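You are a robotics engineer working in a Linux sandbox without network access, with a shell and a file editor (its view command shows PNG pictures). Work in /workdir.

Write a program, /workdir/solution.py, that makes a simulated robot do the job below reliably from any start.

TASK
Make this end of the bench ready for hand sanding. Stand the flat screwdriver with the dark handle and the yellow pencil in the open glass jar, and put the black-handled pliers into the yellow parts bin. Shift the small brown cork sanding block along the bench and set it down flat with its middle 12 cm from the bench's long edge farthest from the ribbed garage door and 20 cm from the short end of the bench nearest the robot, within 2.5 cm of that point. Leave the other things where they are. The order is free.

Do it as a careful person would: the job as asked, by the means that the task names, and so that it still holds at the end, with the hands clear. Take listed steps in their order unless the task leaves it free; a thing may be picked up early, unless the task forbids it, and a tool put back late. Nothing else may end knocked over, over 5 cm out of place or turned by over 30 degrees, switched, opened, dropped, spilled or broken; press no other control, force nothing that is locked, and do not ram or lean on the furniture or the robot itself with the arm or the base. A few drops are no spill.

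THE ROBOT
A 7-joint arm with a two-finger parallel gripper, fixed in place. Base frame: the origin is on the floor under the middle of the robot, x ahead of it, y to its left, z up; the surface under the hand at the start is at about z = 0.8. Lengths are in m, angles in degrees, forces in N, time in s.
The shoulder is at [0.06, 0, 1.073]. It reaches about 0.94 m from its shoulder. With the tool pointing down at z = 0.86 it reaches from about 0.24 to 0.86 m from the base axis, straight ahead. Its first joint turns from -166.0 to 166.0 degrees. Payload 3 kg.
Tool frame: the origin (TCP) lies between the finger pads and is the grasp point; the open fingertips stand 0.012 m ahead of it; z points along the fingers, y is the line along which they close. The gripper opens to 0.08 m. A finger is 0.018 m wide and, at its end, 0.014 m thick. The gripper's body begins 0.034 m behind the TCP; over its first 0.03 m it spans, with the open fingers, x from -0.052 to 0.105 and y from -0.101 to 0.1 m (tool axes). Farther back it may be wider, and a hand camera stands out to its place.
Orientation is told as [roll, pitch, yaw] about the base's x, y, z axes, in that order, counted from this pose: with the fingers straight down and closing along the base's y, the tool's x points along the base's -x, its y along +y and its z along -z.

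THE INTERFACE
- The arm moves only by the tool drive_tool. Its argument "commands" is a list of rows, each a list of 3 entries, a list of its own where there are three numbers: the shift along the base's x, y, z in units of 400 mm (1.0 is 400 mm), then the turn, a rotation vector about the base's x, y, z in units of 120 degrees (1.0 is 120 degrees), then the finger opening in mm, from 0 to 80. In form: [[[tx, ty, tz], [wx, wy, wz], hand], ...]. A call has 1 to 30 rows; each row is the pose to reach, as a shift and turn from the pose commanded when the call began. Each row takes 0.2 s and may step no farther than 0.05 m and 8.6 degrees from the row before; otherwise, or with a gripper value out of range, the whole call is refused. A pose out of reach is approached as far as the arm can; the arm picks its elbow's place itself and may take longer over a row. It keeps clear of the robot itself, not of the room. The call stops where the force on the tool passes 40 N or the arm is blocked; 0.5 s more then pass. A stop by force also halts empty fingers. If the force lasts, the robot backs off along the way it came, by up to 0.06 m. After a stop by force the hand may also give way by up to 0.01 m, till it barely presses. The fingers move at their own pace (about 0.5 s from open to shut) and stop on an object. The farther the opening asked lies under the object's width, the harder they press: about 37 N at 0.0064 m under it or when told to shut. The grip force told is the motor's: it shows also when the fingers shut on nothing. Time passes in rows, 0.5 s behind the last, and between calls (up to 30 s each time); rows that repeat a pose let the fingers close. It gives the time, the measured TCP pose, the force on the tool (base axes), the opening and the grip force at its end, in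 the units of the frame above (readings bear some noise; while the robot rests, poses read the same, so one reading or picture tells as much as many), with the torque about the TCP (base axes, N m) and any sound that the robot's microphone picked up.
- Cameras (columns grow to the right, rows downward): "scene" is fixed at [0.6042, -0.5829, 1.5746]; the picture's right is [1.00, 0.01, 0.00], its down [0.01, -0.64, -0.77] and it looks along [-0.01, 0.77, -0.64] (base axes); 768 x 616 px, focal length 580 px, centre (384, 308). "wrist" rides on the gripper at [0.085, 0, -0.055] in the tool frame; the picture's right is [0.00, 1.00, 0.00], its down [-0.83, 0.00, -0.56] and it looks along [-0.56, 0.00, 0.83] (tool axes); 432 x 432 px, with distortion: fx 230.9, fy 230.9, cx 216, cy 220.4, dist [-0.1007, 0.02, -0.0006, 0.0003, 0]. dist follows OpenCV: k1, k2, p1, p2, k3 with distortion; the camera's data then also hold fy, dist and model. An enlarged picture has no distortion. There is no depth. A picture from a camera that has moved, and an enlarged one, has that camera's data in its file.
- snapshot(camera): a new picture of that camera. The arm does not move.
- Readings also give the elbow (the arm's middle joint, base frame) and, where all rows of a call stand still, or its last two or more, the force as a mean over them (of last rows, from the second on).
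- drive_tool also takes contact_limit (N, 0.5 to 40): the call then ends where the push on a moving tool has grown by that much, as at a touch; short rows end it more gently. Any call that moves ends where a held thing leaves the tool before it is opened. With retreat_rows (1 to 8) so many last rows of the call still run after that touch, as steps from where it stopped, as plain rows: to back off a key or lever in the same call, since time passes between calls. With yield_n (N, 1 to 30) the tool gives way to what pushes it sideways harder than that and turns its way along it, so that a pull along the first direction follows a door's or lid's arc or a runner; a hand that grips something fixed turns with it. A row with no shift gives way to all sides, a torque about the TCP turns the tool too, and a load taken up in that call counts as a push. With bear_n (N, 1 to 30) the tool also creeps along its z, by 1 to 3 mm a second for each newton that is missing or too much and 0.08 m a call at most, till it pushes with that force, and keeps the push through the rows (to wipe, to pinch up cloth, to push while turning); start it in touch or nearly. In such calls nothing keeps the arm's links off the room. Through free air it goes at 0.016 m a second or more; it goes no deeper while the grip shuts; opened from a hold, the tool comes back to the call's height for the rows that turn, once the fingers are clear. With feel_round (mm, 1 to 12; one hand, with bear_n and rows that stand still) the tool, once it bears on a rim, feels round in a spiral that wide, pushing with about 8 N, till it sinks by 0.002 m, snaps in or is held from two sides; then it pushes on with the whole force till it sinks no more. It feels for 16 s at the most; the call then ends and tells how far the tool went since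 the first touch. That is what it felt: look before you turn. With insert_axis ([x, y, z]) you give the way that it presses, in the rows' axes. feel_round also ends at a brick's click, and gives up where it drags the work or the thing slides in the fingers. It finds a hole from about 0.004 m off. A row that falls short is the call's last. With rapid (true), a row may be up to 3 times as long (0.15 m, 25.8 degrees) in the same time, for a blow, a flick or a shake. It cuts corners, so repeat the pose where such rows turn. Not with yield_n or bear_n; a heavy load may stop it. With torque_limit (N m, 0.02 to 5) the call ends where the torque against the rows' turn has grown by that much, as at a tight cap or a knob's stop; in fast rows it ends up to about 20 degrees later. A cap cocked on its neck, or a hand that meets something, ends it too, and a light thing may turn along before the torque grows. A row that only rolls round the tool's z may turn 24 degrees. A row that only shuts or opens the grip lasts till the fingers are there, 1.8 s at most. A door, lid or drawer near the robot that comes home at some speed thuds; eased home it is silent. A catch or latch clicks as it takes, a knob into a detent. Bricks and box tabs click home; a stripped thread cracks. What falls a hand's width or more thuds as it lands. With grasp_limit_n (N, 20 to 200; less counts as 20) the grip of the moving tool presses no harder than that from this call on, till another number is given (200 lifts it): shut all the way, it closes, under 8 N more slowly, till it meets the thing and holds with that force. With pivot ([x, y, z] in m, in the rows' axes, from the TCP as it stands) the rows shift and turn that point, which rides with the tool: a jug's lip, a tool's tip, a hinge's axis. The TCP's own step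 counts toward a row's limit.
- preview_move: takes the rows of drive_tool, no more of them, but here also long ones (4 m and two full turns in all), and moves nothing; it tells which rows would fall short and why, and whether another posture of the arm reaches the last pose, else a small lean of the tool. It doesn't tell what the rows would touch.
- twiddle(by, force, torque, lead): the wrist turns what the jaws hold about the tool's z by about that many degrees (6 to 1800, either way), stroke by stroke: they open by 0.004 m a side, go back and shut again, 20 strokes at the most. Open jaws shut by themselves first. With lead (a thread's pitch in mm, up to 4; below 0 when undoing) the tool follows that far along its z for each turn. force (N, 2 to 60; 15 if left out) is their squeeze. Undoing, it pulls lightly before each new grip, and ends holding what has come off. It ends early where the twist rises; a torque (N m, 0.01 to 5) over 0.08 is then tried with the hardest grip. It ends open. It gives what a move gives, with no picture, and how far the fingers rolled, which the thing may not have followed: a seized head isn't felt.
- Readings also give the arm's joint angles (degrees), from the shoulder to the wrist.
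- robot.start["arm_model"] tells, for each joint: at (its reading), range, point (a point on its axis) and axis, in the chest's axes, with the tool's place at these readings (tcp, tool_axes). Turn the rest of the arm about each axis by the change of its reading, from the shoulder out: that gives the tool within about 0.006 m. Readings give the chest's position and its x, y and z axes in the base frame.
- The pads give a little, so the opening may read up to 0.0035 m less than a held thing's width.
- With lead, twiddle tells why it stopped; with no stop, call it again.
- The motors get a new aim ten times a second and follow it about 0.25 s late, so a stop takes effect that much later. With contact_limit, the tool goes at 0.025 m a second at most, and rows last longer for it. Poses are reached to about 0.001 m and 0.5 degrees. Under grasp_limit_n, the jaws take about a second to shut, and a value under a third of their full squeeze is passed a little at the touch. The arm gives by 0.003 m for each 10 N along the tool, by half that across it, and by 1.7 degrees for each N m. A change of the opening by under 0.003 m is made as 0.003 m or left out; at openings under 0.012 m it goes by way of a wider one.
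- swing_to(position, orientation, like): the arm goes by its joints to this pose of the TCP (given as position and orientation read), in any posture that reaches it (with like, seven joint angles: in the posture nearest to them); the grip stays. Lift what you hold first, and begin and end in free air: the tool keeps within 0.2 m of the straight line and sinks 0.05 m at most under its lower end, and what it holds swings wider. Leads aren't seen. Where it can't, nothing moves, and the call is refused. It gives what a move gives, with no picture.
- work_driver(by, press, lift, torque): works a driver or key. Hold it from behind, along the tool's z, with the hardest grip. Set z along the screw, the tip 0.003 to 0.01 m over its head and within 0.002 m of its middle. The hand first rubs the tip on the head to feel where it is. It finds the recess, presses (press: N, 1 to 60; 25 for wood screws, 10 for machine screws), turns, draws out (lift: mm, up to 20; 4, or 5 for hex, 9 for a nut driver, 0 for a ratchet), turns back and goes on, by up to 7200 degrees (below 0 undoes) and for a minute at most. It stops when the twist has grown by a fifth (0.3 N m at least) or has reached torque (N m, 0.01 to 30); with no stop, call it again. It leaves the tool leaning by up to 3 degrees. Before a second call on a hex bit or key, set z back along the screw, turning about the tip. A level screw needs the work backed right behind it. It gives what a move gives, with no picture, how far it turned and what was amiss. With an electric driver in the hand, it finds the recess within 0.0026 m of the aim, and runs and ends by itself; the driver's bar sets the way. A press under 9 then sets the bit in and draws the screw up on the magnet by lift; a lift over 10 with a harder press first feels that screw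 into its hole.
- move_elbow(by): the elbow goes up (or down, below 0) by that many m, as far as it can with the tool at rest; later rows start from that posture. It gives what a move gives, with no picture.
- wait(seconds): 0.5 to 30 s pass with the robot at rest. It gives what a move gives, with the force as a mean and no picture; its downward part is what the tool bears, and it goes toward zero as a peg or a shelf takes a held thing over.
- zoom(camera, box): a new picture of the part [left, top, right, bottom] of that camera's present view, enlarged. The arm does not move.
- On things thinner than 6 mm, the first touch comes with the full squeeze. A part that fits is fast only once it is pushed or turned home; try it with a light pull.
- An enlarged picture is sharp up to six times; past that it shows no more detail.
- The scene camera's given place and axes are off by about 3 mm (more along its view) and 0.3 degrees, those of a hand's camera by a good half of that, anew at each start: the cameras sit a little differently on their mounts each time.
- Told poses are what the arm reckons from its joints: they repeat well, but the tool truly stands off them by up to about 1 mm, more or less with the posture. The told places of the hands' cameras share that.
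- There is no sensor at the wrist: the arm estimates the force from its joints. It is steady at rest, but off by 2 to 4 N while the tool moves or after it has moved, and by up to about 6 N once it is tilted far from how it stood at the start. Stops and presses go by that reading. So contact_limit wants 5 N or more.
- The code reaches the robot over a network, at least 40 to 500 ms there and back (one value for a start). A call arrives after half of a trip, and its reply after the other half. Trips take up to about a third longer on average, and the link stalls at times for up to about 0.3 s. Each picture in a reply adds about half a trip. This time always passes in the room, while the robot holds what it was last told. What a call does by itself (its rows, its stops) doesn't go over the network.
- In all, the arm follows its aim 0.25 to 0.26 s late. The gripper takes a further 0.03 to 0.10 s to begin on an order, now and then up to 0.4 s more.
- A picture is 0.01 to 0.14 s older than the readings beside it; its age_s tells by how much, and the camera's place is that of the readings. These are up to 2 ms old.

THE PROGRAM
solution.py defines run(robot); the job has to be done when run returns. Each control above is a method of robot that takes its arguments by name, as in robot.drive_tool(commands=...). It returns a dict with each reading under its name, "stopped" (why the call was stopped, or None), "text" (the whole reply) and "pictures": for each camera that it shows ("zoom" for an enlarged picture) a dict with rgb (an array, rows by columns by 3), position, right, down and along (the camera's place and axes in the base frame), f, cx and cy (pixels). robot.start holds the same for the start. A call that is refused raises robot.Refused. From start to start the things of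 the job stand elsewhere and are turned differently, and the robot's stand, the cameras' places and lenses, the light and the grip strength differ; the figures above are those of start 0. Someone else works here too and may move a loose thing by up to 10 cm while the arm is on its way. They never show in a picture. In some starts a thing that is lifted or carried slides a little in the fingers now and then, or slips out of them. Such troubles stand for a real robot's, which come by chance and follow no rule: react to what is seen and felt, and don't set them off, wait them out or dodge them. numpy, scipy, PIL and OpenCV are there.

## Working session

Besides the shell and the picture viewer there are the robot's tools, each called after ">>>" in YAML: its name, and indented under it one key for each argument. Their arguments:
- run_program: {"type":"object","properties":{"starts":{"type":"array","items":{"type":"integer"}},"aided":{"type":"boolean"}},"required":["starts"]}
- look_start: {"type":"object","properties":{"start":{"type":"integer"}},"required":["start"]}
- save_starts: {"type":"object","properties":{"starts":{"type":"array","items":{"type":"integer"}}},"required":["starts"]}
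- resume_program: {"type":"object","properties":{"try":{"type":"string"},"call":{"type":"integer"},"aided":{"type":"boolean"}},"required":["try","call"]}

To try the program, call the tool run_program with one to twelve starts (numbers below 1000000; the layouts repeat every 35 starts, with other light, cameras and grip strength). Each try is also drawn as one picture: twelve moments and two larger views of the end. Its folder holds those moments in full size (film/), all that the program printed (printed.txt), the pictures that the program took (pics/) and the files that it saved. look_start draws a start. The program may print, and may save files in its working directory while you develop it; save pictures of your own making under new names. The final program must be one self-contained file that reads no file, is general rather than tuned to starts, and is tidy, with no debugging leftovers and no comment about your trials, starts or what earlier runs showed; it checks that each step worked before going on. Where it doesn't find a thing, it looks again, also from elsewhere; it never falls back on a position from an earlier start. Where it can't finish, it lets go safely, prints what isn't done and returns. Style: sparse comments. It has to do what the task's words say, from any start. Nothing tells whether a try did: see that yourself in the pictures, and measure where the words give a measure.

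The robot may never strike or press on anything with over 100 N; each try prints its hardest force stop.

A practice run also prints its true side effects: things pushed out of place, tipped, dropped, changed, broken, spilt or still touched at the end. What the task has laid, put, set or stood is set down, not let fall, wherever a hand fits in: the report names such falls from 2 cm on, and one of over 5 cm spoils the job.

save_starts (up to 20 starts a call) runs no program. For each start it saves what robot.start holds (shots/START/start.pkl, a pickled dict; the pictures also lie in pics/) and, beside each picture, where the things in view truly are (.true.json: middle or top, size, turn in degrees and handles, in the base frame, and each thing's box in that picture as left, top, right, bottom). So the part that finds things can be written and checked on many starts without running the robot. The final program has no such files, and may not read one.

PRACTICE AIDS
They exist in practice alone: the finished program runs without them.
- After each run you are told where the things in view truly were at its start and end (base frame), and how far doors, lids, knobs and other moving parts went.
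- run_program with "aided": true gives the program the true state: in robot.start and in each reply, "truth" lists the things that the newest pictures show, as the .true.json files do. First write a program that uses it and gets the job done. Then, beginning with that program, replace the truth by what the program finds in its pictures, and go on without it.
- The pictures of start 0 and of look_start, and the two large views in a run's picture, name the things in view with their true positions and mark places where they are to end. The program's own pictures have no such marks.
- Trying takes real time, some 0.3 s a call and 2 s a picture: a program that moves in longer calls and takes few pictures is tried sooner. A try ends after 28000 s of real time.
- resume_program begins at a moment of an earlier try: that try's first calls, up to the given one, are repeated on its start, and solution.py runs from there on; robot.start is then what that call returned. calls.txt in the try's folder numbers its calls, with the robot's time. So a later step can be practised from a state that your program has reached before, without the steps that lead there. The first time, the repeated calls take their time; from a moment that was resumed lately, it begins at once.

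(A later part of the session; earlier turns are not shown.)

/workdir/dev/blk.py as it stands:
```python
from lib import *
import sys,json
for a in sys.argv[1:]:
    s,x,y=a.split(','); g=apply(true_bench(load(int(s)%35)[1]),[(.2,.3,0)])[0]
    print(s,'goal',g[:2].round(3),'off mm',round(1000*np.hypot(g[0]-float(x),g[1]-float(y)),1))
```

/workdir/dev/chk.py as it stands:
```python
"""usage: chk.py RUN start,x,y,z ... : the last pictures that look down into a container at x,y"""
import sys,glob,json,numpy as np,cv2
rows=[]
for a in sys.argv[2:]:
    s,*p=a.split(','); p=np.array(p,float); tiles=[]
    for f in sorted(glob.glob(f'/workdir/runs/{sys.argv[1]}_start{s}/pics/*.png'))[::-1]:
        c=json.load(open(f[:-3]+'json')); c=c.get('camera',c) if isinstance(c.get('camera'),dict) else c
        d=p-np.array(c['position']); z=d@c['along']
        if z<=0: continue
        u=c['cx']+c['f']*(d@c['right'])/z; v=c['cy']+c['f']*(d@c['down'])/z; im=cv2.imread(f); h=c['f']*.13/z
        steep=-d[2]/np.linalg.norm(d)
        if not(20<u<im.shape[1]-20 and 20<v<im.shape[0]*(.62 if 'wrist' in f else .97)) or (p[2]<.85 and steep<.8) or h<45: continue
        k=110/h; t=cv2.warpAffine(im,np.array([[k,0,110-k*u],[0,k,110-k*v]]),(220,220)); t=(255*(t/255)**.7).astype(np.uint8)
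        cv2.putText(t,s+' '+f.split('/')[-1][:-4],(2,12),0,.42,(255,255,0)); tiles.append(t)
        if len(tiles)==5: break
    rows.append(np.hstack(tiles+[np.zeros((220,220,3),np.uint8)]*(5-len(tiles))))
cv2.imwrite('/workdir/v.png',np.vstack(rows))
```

>>> run_program:
  starts: [282,283,284,285,286,287,288,289,290,291,292,293]

```text
start 282: the program ran to its end; ended at 402 s after 196 calls; force stops 0; side effects: none; picture: runs/086_start282/film.png
truly, at the start (base frame, m): flat screwdriver middle [0.279, 0.376, 0.813], turned -78.0 degrees; brush jar middle [0.27, 0.666, 0.879], turned -69.0 degrees; pencil middle [0.339, 0.494, 0.804], turned -32.0 degrees; pliers middle [0.449, 0.143, 0.808], turned 166.0 degrees; parts bin middle [0.617, 0.606, 0.862], turned -145.0 degrees; sanding block middle [0.095, 0.44, 0.815], turned -45.0 degrees; sheet sander switch middle [0.561, 0.331, 0.969], slid to 0.0 (shut 0.0, open 0.01)
truly, at the end (base frame, m): flat screwdriver middle [0.268, 0.664, 0.904], turned 167.0 degrees; brush jar middle [0.27, 0.666, 0.879], turned -69.0 degrees; pencil middle [0.265, 0.678, 0.867], turned 133.0 degrees; pliers middle [0.648, 0.599, 0.812], turned 129.0 degrees; parts bin middle [0.619, 0.604, 0.862], turned -145.0 degrees; sanding block middle [0.354, 0.241, 0.815], turned -45.0 degrees; sheet sander switch middle [0.561, 0.331, 0.969], slid to 0.0 (shut 0.0, open 0.01); rear paper clamp middle [0.546, 0.259, 0.819], turned to -0.0 degrees (shut 0.0, open 70.0); sheet sander middle [0.562, 0.322, 0.883], turned 97.0 degrees; front paper clamp middle [0.524, 0.439, 0.819], turned to -0.0 degrees (shut 0.0, open 70.0)
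truly, parts that move: sheet sander switch slides from 0 (shut) to 10 (open) mm: 0 at the start, 0 to 0 on the way, 0 at the end; front paper clamp turns from 0 (shut) to 70 (open) degrees: -0 at the start, -0 to -0 on the way, -0 at the end; rear paper clamp turns from 0 (shut) to 70 (open) degrees: -0 at the start, -0 to -0 on the way, -0 at the end

start 283: the program ran to its end; ended at 409 s after 216 calls; force stops 0; side effects: none; picture: runs/086_start283/film.png
truly, at the start (base frame, m): flat screwdriver middle [0.562, -0.048, 0.813], turned -78.0 degrees; brush jar middle [0.629, 0.296, 0.879], turned 36.0 degrees; pencil middle [0.622, 0.069, 0.804], turned -32.0 degrees; pliers middle [0.627, -0.229, 0.808], turned -149.0 degrees; parts bin middle [0.902, 0.196, 0.862], turned -153.0 degrees; sanding block middle [0.364, -0.005, 0.815], turned -45.0 degrees; bench top top [0.127, 0.75, 0.8], turned -45.0 degrees; long mitred rail middle [0.423, 0.303, 0.819], turned 43.0 degrees
truly, at the end (base frame, m): flat screwdriver middle [0.627, 0.297, 0.903], turned 123.0 degrees; brush jar middle [0.629, 0.296, 0.879], turned 36.0 degrees; pencil middle [0.621, 0.293, 0.871], turned 99.0 degrees; pliers middle [0.925, 0.184, 0.812], turned 143.0 degrees; parts bin middle [0.903, 0.195, 0.862], turned -152.0 degrees; sanding block middle [0.636, -0.185, 0.815], turned -45.0 degrees; bench top top [0.127, 0.75, 0.8], turned -45.0 degrees; sheet sander switch middle [0.844, -0.093, 0.969], slid to 0.0 (shut 0.0, open 0.01); rear paper clamp middle [0.829, -0.165, 0.819], turned to -0.0 degrees (shut 0.0, open 70.0); sheet sander middle [0.845, -0.102, 0.883], turned 97.0 degrees; front paper clamp middle [0.807, 0.015, 0.819], turned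 to -0.0 degrees (shut 0.0, open 70.0)
truly, parts that move: front paper clamp turns from 0 (shut) to 70 (open) degrees: -0 at the start, -0 to -0 on the way, -0 at the end; sheet sander switch slides from 0 (shut) to 10 (open) mm: 0 at the start, 0 to 0 on the way, 0 at the end; rear paper clamp turns from 0 (shut) to 70 (open) degrees: -0 at the start, -0 to -0 on the way, -0 at the end

start 284: the program ran to its end; ended at 382 s after 173 calls; force stops 0; side effects: none; picture: runs/086_start284/film.png
truly, at the start (base frame, m): flat screwdriver middle [0.164, 0.569, 0.813], turned -123.0 degrees; brush jar middle [0.472, 0.743, 0.879], turned -22.0 degrees; pencil middle [0.289, 0.609, 0.804], turned -77.0 degrees; pliers middle [0.062, 0.285, 0.808], turned -103.0 degrees; parts bin middle [0.68, 0.424, 0.862], turned 174.0 degrees; sanding block middle [0.36, 0.731, 0.815], turned -90.0 degrees
truly, at the end (base frame, m): flat screwdriver middle [0.473, 0.744, 0.903], turned 7.0 degrees; brush jar middle [0.472, 0.743, 0.879], turned -22.0 degrees; pencil middle [0.479, 0.757, 0.875], turned -15.0 degrees; parts bin middle [0.68, 0.424, 0.862], turned 174.0 degrees; sanding block middle [0.117, 0.421, 0.815], turned 89.0 degrees; sheet sander middle [0.325, 0.33, 0.883], turned 52.0 degrees; rear paper clamp middle [0.27, 0.297, 0.819], turned to -0.0 degrees (shut 0.0, open 70.0); front paper clamp middle [0.381, 0.44, 0.819], turned to -0.0 degrees (shut 0.0, open 70.0)
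truly, parts that move: sheet sander switch slides from 0 (shut) to 10 (open) mm: 0 at the start, 0 to 0 on the way, 0 at the end; front paper clamp turns from 0 (shut) to 70 (open) degrees: -0 at the start, -0 to -0 on the way, -0 at the end; rear paper clamp turns from 0 (shut) to 70 (open) degrees: -0 at the start, -0 to -0 on the way, -0 at the end

start 285: the program ran to its end; ended at 290 s after 146 calls; force stops 0; side effects: none; picture: runs/086_start285/film.png
truly, at the start (base frame, m): flat screwdriver middle [0.589, 0.216, 0.813], turned -168.0 degrees; brush jar middle [0.867, 0.003, 0.879], turned -143.0 degrees; pencil middle [0.706, 0.156, 0.804], turned -122.0 degrees; pliers middle [0.345, 0.113, 0.808], turned 101.0 degrees; parts bin middle [0.812, -0.267, 0.862], turned 11.0 degrees; sanding block middle [0.599, 0.4, 0.815], turned -135.0 degrees; sheet sander switch middle [0.543, -0.066, 0.969], slid to 0.0 (shut 0.0, open 0.01); sheet sander middle [0.534, -0.067, 0.883], turned 7.0 degrees
truly, at the end (base frame, m): flat screwdriver middle [0.866, 0.004, 0.903], turned 127.0 degrees; brush jar middle [0.867, 0.003, 0.879], turned -143.0 degrees; pencil middle [0.874, 0.015, 0.874], turned -23.0 degrees; pliers middle [0.82, -0.282, 0.812], turned 117.0 degrees; parts bin middle [0.811, -0.264, 0.863], turned 11.0 degrees; sanding block middle [0.453, 0.143, 0.815], turned -135.0 degrees; sheet sander switch middle [0.543, -0.066, 0.969], slid to 0.0 (shut 0.0, open 0.01); rear paper clamp middle [0.472, -0.051, 0.819], turned to -0.0 degrees (shut 0.0, open 70.0); sheet sander middle [0.534, -0.067, 0.883], turned 7.0 degrees; front paper clamp middle [0.651, -0.029, 0.819], turned to -0.0 degrees (shut 0.0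, open 70.0)
truly, parts that move: sheet sander switch slides from 0 (shut) to 10 (open) mm: 0 at the start, 0 to 0 on the way, 0 at the end; front paper clamp turns from 0 (shut) to 70 (open) degrees: -0 at the start, -0 to -0 on the way, -0 at the end; rear paper clamp turns from 0 (shut) to 70 (open) degrees: -0 at the start, -0 to -0 on the way, -0 at the end

start 286: the program ran to its end; ended at 454 s after 221 calls; force stops 0; side effects: none; picture: runs/086_start286/film.png
truly, at the start (base frame, m): flat screwdriver middle [0.164, 0.669, 0.813], turned -123.0 degrees; brush jar middle [0.434, 0.836, 0.879], turned -20.0 degrees; pencil middle [0.289, 0.709, 0.804], turned -77.0 degrees; pliers middle [0.154, 0.428, 0.808], turned 83.0 degrees; parts bin middle [0.674, 0.634, 0.862], turned -56.0 degrees; sanding block middle [0.026, 0.685, 0.815], turned -90.0 degrees; sheet sander switch middle [0.331, 0.437, 0.969], slid to 0.0 (shut 0.0, open 0.01); sheet sander middle [0.325, 0.43, 0.883], turned 52.0 degrees; rear paper clamp middle [0.27, 0.397, 0.819], turned to -0.0 degrees (shut 0.0, open 70.0); front paper clamp middle [0.381, 0.54, 0.819], turned to -0.0 degrees (shut 0.0, open 70.0)
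truly, at the end (base frame, m): flat screwdriver middle [0.436, 0.833, 0.904], turned -119.0 degrees; brush jar middle [0.434, 0.836, 0.879], turned -20.0 degrees; pencil middle [0.434, 0.816, 0.875], turned -2.0 degrees; pliers middle [0.673, 0.642, 0.812], turned -142.0 degrees; parts bin middle [0.673, 0.634, 0.862], turned -56.0 degrees; sanding block middle [0.119, 0.523, 0.815], turned -90.0 degrees; sheet sander switch middle [0.331, 0.437, 0.969], slid to 0.0 (shut 0.0, open 0.01); rear paper clamp middle [0.27, 0.397, 0.819], turned to -0.0 degrees (shut 0.0, open 70.0); sheet sander middle [0.325, 0.43, 0.883], turned 52.0 degrees; front paper clamp middle [0.381, 0.54, 0.819], turned to -0.0 degrees (shut 0.0, open 70.0)
truly, parts that move: sheet sander switch slides from 0 (shut) to 10 (open) mm: 0 at the start, 0 to 0 on the way, 0 at the end; rear paper clamp turns from 0 (shut) to 70 (open) degrees: -0 at the start, -0 to -0 on the way, -0 at the end; front paper clamp turns from 0 (shut) to 70 (open) degrees: -0 at the start, -0 to -0 on the way, -0 at the end

start 287: the program ran to its end; ended at 421 s after 203 calls; force stops 0; side effects: none; picture: runs/086_start287/film.png
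truly, at the start (base frame, m): flat screwdriver middle [0.279, 0.306, 0.813], turned -78.0 degrees; brush jar middle [0.358, 0.682, 0.879], turned 62.0 degrees; pencil middle [0.339, 0.423, 0.804], turned -32.0 degrees; pliers middle [0.402, 0.069, 0.808], turned -91.0 degrees; parts bin middle [0.728, 0.528, 0.862], turned -55.0 degrees; sanding block middle [0.057, 0.356, 0.815], turned -45.0 degrees; bench top top [-0.156, 1.103, 0.8], turned -45.0 degrees
truly, at the end (base frame, m): flat screwdriver middle [0.359, 0.682, 0.903], turned -31.0 degrees; brush jar middle [0.358, 0.682, 0.879], turned 62.0 degrees; pencil middle [0.359, 0.692, 0.872], turned -71.0 degrees; pliers middle [0.744, 0.55, 0.812], turned -151.0 degrees; parts bin middle [0.729, 0.529, 0.862], turned -55.0 degrees; sanding block middle [0.352, 0.172, 0.815], turned 135.0 degrees; bench top top [-0.156, 1.103, 0.8], turned -45.0 degrees; sheet sander switch middle [0.561, 0.261, 0.969], slid to 0.0 (shut 0.0, open 0.01); rear paper clamp middle [0.546, 0.189, 0.819], turned to -0.0 degrees (shut 0.0, open 70.0); sheet sander middle [0.562, 0.251, 0.883], turned 97.0 degrees; front paper clamp middle [0.524, 0.368, 0.819], turned to -0.0 degrees (shut 0.0, open 70.0)
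truly, parts that move: sheet sander switch slides from 0 (shut) to 10 (open) mm: 0 at the start, 0 to 0 on the way, 0 at the end; front paper clamp turns from 0 (shut) to 70 (open) degrees: -0 at the start, -0 to -0 on the way, -0 at the end; rear paper clamp turns from 0 (shut) to 70 (open) degrees: -0 at the start, -0 to -0 on the way, -0 at the end
pencil: the pencil slipped out of the fingers

start 288: the program ran to its end; ended at 300 s after 136 calls; force stops 0; side effects: none; picture: runs/086_start288/film.png
truly, at the start (base frame, m): flat screwdriver middle [0.447, 0.357, 0.813], turned -168.0 degrees; brush jar middle [0.82, 0.24, 0.879], turned 95.0 degrees; pencil middle [0.564, 0.297, 0.804], turned -122.0 degrees; pliers middle [0.282, 0.218, 0.808], turned -145.0 degrees; parts bin middle [0.737, -0.082, 0.862], turned 56.0 degrees; sanding block middle [0.523, 0.518, 0.815], turned -135.0 degrees; bench top top [1.245, 0.792, 0.8], turned -135.0 degrees; sheet sander switch middle [0.402, 0.075, 0.969], slid to 0.0 (shut 0.0, open 0.01); sheet sander middle [0.393, 0.074, 0.883], turned 7.0 degrees; front paper clamp middle [0.51, 0.112, 0.819], turned to -0.0 degrees (shut 0.0, open 70.0)
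truly, at the end (base frame, m): flat screwdriver middle [0.822, 0.25, 0.909], turned -118.0 degrees; brush jar middle [0.82, 0.24, 0.879], turned 95.0 degrees; pencil middle [0.828, 0.241, 0.872], turned -110.0 degrees; parts bin middle [0.736, -0.082, 0.862], turned 56.0 degrees; sanding block middle [0.312, 0.285, 0.815], turned 45.0 degrees; sheet sander switch middle [0.402, 0.075, 0.969], slid to 0.0 (shut 0.0, open 0.01); rear paper clamp middle [0.33, 0.09, 0.819], turned to -0.0 degrees (shut 0.0, open 70.0); sheet sander middle [0.393, 0.074, 0.883], turned 7.0 degrees; front paper clamp middle [0.51, 0.112, 0.819], turned to -0.0 degrees (shut 0.0, open 70.0)
truly, parts that move: sheet sander switch slides from 0 (shut) to 10 (open) mm: 0 at the start, 0 to 0 on the way, 0 at the end; front paper clamp turns from 0 (shut) to 70 (open) degrees: -0 at the start, -0 to -0 on the way, -0 at the end; rear paper clamp turns from 0 (shut) to 70 (open) degrees: -0 at the start, -0 to -0 on the way, -0 at the end

start 289: the program ran to its end; ended at 334 s after 188 calls; force stops 0; side effects: none; picture: runs/086_start289/film.png
truly, at the start (base frame, m): flat screwdriver middle [0.331, 0.464, 0.813], turned -33.0 degrees; brush jar middle [0.124, 0.753, 0.879], turned 84.0 degrees; pencil middle [0.291, 0.589, 0.804], turned 13.0 degrees; pliers middle [0.478, 0.332, 0.808], turned -2.0 degrees; parts bin middle [0.359, 0.871, 0.862], turned 78.0 degrees; sanding block middle [0.101, 0.385, 0.815], turned 0.0 degrees
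truly, at the end (base frame, m): flat screwdriver middle [0.125, 0.753, 0.904], turned -14.0 degrees; brush jar middle [0.124, 0.753, 0.879], turned 84.0 degrees; pencil middle [0.125, 0.76, 0.871], turned -18.0 degrees; pliers middle [0.341, 0.896, 0.873], turned -106.0 degrees; parts bin middle [0.359, 0.873, 0.862], turned 78.0 degrees; sanding block middle [0.481, 0.421, 0.815], turned 180.0 degrees; sheet sander switch middle [0.563, 0.631, 0.969], slid to 0.0 (shut 0.0, open 0.01); rear paper clamp middle [0.603, 0.57, 0.819], turned to -0.0 degrees (shut 0.0, open 70.0); sheet sander middle [0.57, 0.625, 0.883], turned 142.0 degrees; front paper clamp middle [0.46, 0.681, 0.819], turned to -0.0 degrees (shut 0.0, open 70.0)
truly, parts that move: sheet sander switch slides from 0 (shut) to 10 (open) mm: 0 at the start, 0 to 0 on the way, 0 at the end; front paper clamp turns from 0 (shut) to 70 (open) degrees: -0 at the start, -0 to -0 on the way, -0 at the end; rear paper clamp turns from 0 (shut) to 70 (open) degrees: -0 at the start, -0 to -0 on the way, -0 at the end

start 290: the program ran to its end; ended at 358 s after 169 calls; force stops 0; side effects: none; picture: runs/086_start290/film.png
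truly, at the start (base frame, m): flat screwdriver middle [0.527, -0.012, 0.813], turned -78.0 degrees; brush jar middle [0.581, 0.33, 0.879], turned 15.0 degrees; pencil middle [0.587, 0.105, 0.804], turned -32.0 degrees; pliers middle [0.593, -0.254, 0.808], turned -65.0 degrees; parts bin middle [0.907, 0.221, 0.862], turned -148.0 degrees; sanding block middle [0.402, -0.052, 0.815], turned -45.0 degrees
truly, at the end (base frame, m): flat screwdriver middle [0.58, 0.33, 0.903], turned 133.0 degrees; brush jar middle [0.581, 0.33, 0.879], turned 15.0 degrees; pencil middle [0.576, 0.326, 0.87], turned 108.0 degrees; pliers middle [0.916, 0.219, 0.812], turned 152.0 degrees; parts bin middle [0.907, 0.221, 0.862], turned -148.0 degrees; sanding block middle [0.602, -0.148, 0.815], turned -45.0 degrees; sheet sander switch middle [0.809, -0.058, 0.969], slid to 0.0 (shut 0.0, open 0.01); rear paper clamp middle [0.794, -0.129, 0.819], turned to -0.0 degrees (shut 0.0, open 70.0); sheet sander middle [0.81, -0.067, 0.883], turned 97.0 degrees; front paper clamp middle [0.772, 0.05, 0.819], turned to -0.0 degrees (shut 0.0, open 70.0)
truly, parts that move: sheet sander switch slides from 0 (shut) to 10 (open) mm: 0 at the start, 0 to 0 on the way, 0 at the end; rear paper clamp turns from 0 (shut) to 70 (open) degrees: -0 at the start, -0 to -0 on the way, -0 at the end; front paper clamp turns from 0 (shut) to 70 (open) degrees: -0 at the start, -0 to -0 on the way, -0 at the end

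start 291: the program ran to its end; ended at 335 s after 170 calls; force stops 0; side effects: none; picture: runs/086_start291/film.png
truly, at the start (base frame, m): flat screwdriver middle [0.527, -0.012, 0.813], turned -78.0 degrees; brush jar middle [0.471, 0.249, 0.879], turned 39.0 degrees; pencil middle [0.587, 0.105, 0.804], turned -32.0 degrees; pliers middle [0.674, -0.256, 0.808], turned 92.0 degrees; parts bin middle [0.723, 0.293, 0.862], turned -71.0 degrees; sanding block middle [0.425, -0.094, 0.815], turned -45.0 degrees
truly, at the end (base frame, m): flat screwdriver middle [0.472, 0.249, 0.904], turned -31.0 degrees; brush jar middle [0.471, 0.249, 0.879], turned 39.0 degrees; pencil middle [0.464, 0.248, 0.871], turned 98.0 degrees; pliers middle [0.719, 0.297, 0.812], turned -159.0 degrees; parts bin middle [0.722, 0.293, 0.862], turned -71.0 degrees; sanding block middle [0.601, -0.147, 0.815], turned 135.0 degrees; sheet sander switch middle [0.809, -0.057, 0.969], slid to 0.0 (shut 0.0, open 0.01); rear paper clamp middle [0.794, -0.129, 0.819], turned to -0.0 degrees (shut 0.0, open 70.0); sheet sander middle [0.81, -0.066, 0.883], turned 97.0 degrees; front paper clamp middle [0.771, 0.05, 0.819], turned to -0.0 degrees (shut 0.0, open 70.0)
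truly, parts that move: sheet sander switch slides from 0 (shut) to 10 (open) mm: 0 at the start, 0 to 0 on the way, 0 at the end; rear paper clamp turns from 0 (shut) to 70 (open) degrees: -0 at the start, -0 to -0 on the way, -0 at the end; front paper clamp turns from 0 (shut) to 70 (open) degrees: -0 at the start, -0 to -0 on the way, -0 at the end

start 292: the program ran to its end; ended at 300 s after 151 calls; force stops 0; side effects: none; picture: runs/086_start292/film.png
truly, at the start (base frame, m): flat screwdriver middle [0.619, -0.114, 0.813], turned 147.0 degrees; brush jar middle [0.819, -0.418, 0.879], turned -29.0 degrees; pencil middle [0.659, -0.239, 0.804], turned -167.0 degrees; pliers middle [0.421, -0.018, 0.808], turned 95.0 degrees; parts bin middle [0.557, -0.668, 0.862], turned 85.0 degrees; sanding block middle [0.799, -0.178, 0.815], turned 180.0 degrees; bench top top [1.49, -0.371, 0.8], turned 180.0 degrees
truly, at the end (base frame, m): flat screwdriver middle [0.816, -0.402, 0.911], turned -88.0 degrees; brush jar middle [0.819, -0.418, 0.879], turned -29.0 degrees; pencil middle [0.82, -0.43, 0.873], turned -127.0 degrees; pliers middle [0.563, -0.661, 0.812], turned -171.0 degrees; parts bin middle [0.556, -0.668, 0.862], turned 85.0 degrees; sanding block middle [0.47, -0.07, 0.815], turned -179.0 degrees; sheet sander switch middle [0.387, -0.281, 0.969], slid to 0.0 (shut 0.0, open 0.01); rear paper clamp middle [0.347, -0.22, 0.819], turned to -0.0 degrees (shut 0.0, open 70.0); sheet sander middle [0.38, -0.276, 0.883], turned -38.0 degrees; front paper clamp middle [0.49, -0.331, 0.819], turned to -0.0 degrees (shut 0.0, open 70.0)
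truly, parts that move: sheet sander switch slides from 0 (shut) to 10 (open) mm: 0 at the start, 0 to 0 on the way, 0 at the end; front paper clamp turns from 0 (shut) to 70 (open) degrees: -0 at the start, -0 to -0 on the way, -0 at the end; rear paper clamp turns from 0 (shut) to 70 (open) degrees: -0 at the start, -0 to -0 on the way, -0 at the end

start 293: the program ran to its end; ended at 310 s after 170 calls; force stops 0; side effects: none; picture: runs/086_start293/film.png
truly, at the start (base frame, m): flat screwdriver middle [0.597, -0.012, 0.813], turned -78.0 degrees; brush jar middle [0.643, 0.33, 0.879], turned -158.0 degrees; pencil middle [0.658, 0.105, 0.804], turned -32.0 degrees; pliers middle [0.695, -0.287, 0.808], turned -32.0 degrees; parts bin middle [0.878, 0.272, 0.862], turned -44.0 degrees; sanding block middle [0.502, 0.202, 0.815], turned -45.0 degrees; bench top top [0.163, 0.785, 0.8], turned -45.0 degrees; long mitred rail middle [0.458, 0.339, 0.819], turned 43.0 degrees
truly, at the end (base frame, m): flat screwdriver middle [0.639, 0.339, 0.908], turned -58.0 degrees; brush jar middle [0.643, 0.33, 0.879], turned -158.0 degrees; pencil middle [0.635, 0.33, 0.872], turned 102.0 degrees; pliers middle [0.883, 0.286, 0.812], turned -140.0 degrees; parts bin middle [0.877, 0.272, 0.862], turned -44.0 degrees; sanding block middle [0.67, -0.147, 0.815], turned -45.0 degrees; bench top top [0.163, 0.785, 0.8], turned -45.0 degrees; sheet sander switch middle [0.879, -0.058, 0.969], slid to 0.0 (shut 0.0, open 0.01); rear paper clamp middle [0.864, -0.129, 0.819], turned to -0.0 degrees (shut 0.0, open 70.0); sheet sander middle [0.88, -0.067, 0.883], turned 97.0 degrees; front paper clamp middle [0.842, 0.05, 0.819], turned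 to -0.0 degrees (shut 0.0, open 70.0)
truly, parts that move: sheet sander switch slides from 0 (shut) to 10 (open) mm: 0 at the start, 0 to 0 on the way, 0 at the end; front paper clamp turns from 0 (shut) to 70 (open) degrees: -0 at the start, -0 to -0 on the way, -0 at the end; rear paper clamp turns from 0 (shut) to 70 (open) degrees: -0 at the start, -0 to -0 on the way, -0 at the end
```

```bash
cd /workdir/dev; python blk.py 282,0.354,0.241 283,0.636,-0.185 284,0.117,0.421 285,0.453,0.143 286,0.119,0.523 287,0.352,0.172 288,0.312,0.285 289,0.481,0.421 290,0.602,-0.148 291,0.601,-0.147 292,0.47,-0.07 293,0.67,-0.147; for s in 282 283 284 285 286 287 288 289 290 291 292 293; do echo "-- $s"; cat ../runs/086_start$s/printed.txt; done; python chk.py 086 284,0.68,0.424,0.82 288,0.736,-0.082,0.82 289,0.359,0.873,0.85
```

```text
282 goal [0.353 0.241] off mm 0.9
283 goal [ 0.636 -0.184] off mm 1.3
284 goal [0.12 0.42] off mm 3.4
285 goal [0.453 0.142] off mm 1.2
286 goal [0.12 0.52] off mm 3.0
287 goal [0.353 0.17 ] off mm 2.1
288 goal [0.311 0.283] off mm 2.3
289 goal [0.48 0.42] off mm 1.5
290 goal [ 0.601 -0.148] off mm 0.9
291 goal [ 0.601 -0.148] off mm 0.7
292 goal [ 0.47 -0.07] off mm 0.4
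293 goal [ 0.671 -0.148] off mm 1.4
-- 282
-- 283
-- 284
-- 285
-- 286
-- 287
pencil: the pencil slipped out of the fingers
-- 288
-- 289
-- 290
-- 291
-- 292
-- 293
```

View /workdir/v.png

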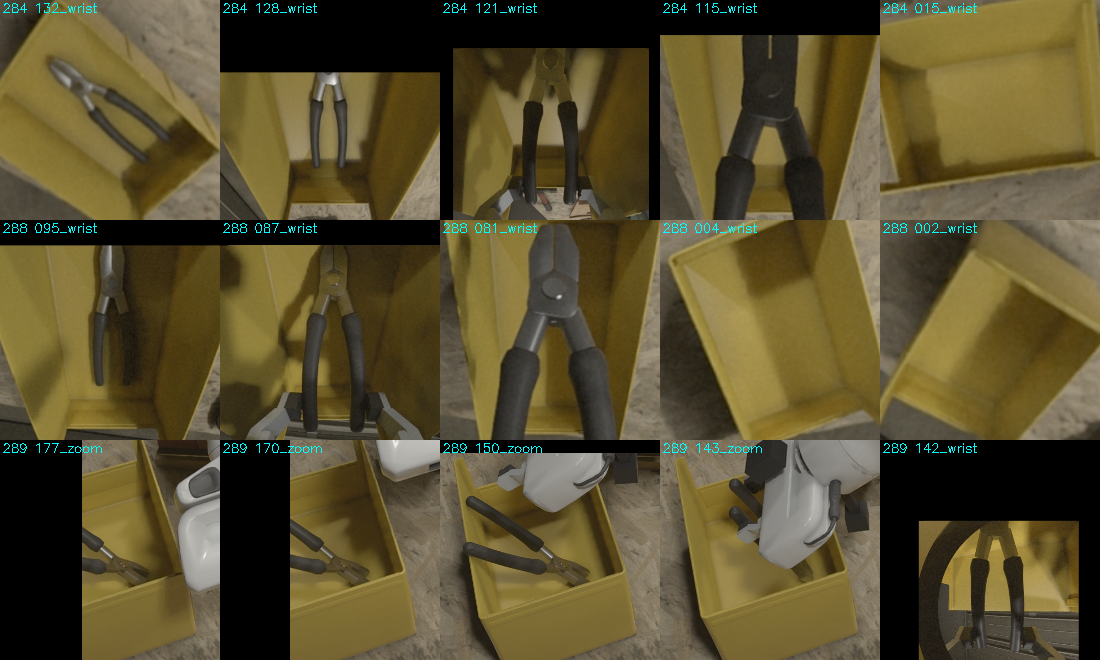

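View /workdir/runs/086_start289/film.png

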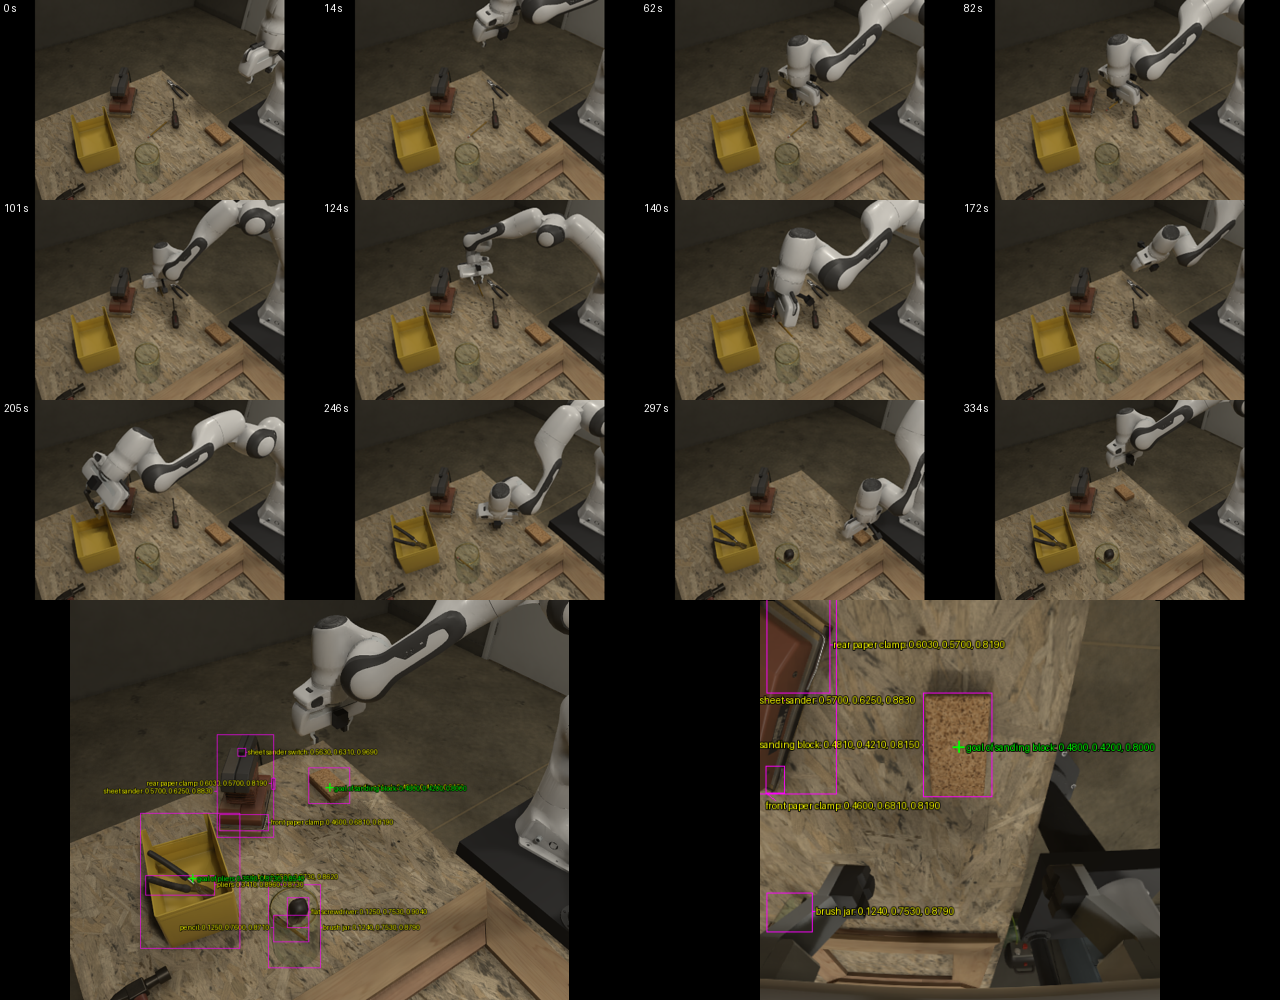

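```bash
cd /workdir; diff solution.py /tmp/solution_084.py && echo "same as the build tried in 084 and 086"; grep -n "^import\|^from" solution.py; echo; grep -n "#" solution.py | head -40; echo; grep -n "print(" solution.py; echo; grep -niE "trial|earlier run|debug|truth|pickle|np\.load|imread|imwrite" solution.py; awk 'length>120' solution.py | wc -l
```

```text
same as the build tried in 084 and 086
2:import contextlib
3:import functools
5:import cv2
6:import numpy as np
7:from scipy import ndimage, optimize, spatial
8:from scipy.spatial.transform import Rotation

33:# ---------------------------------------------------------------- geometry
101:# ---------------------------------------------------------------- arm
117:        self.low[3] = np.radians(44)  # the elbow stays short of full stretch
283:# ---------------------------------------------------------------- shapes
353:# Boxes (x_low, x_high, y_low, y_high, height) in the thing's own frame.
418:# ---------------------------------------------------------------- planning
460:# Holds by one end reach down into a container; holds near the middle carry a thing from place to place.
474:# The x, y and z of spots on top of a thing by which it can be dragged, the best first.
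652:        leeway = 0.003 * (self.things[name][2, 3] > BENCH_Z + 0.02)  # the fingertips may touch what it lies on
771:        if name == "pliers":  # a grip on the handles shuts them, one on the head does not
866:# ---------------------------------------------------------------- pictures
963:        if name == "cork":  # in deep shadow the bench is as brown as cork
1026:# ---------------------------------------------------------------- the bench
1181:# ---------------------------------------------------------------- finding things
1308:        if self.name in TOOLS:  # unlike the edge of something long, a tool does not go on past its ends
1453:        sights = self.contrasts(np.array([known, best]), 0.002)[1][0]  # the palm may hide all but the handle
1470:            handle = self.contrasts(pose[None], 0.002)[0][0, 0]  # seen end on, it hides the shaft
1492:# ---------------------------------------------------------------- the job
1586:    # -- moving
1645:    # -- looking
1785:            load.hold = swung(load.level(), np.pi / 2)  # swung right down, they are end on to the camera
1827:    # -- handling
1876:            heights = np.r_[0.012, span(0.002, -slack, 0.0004)]  # the fingertips meet the hard bench slowly
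2024:                steps.remove("screwdriver")  # its handle would bar the way into the jar

2041:                print(f"{name}: {trouble}")
2049:                print(f"Not done: the {name}.")

0
```

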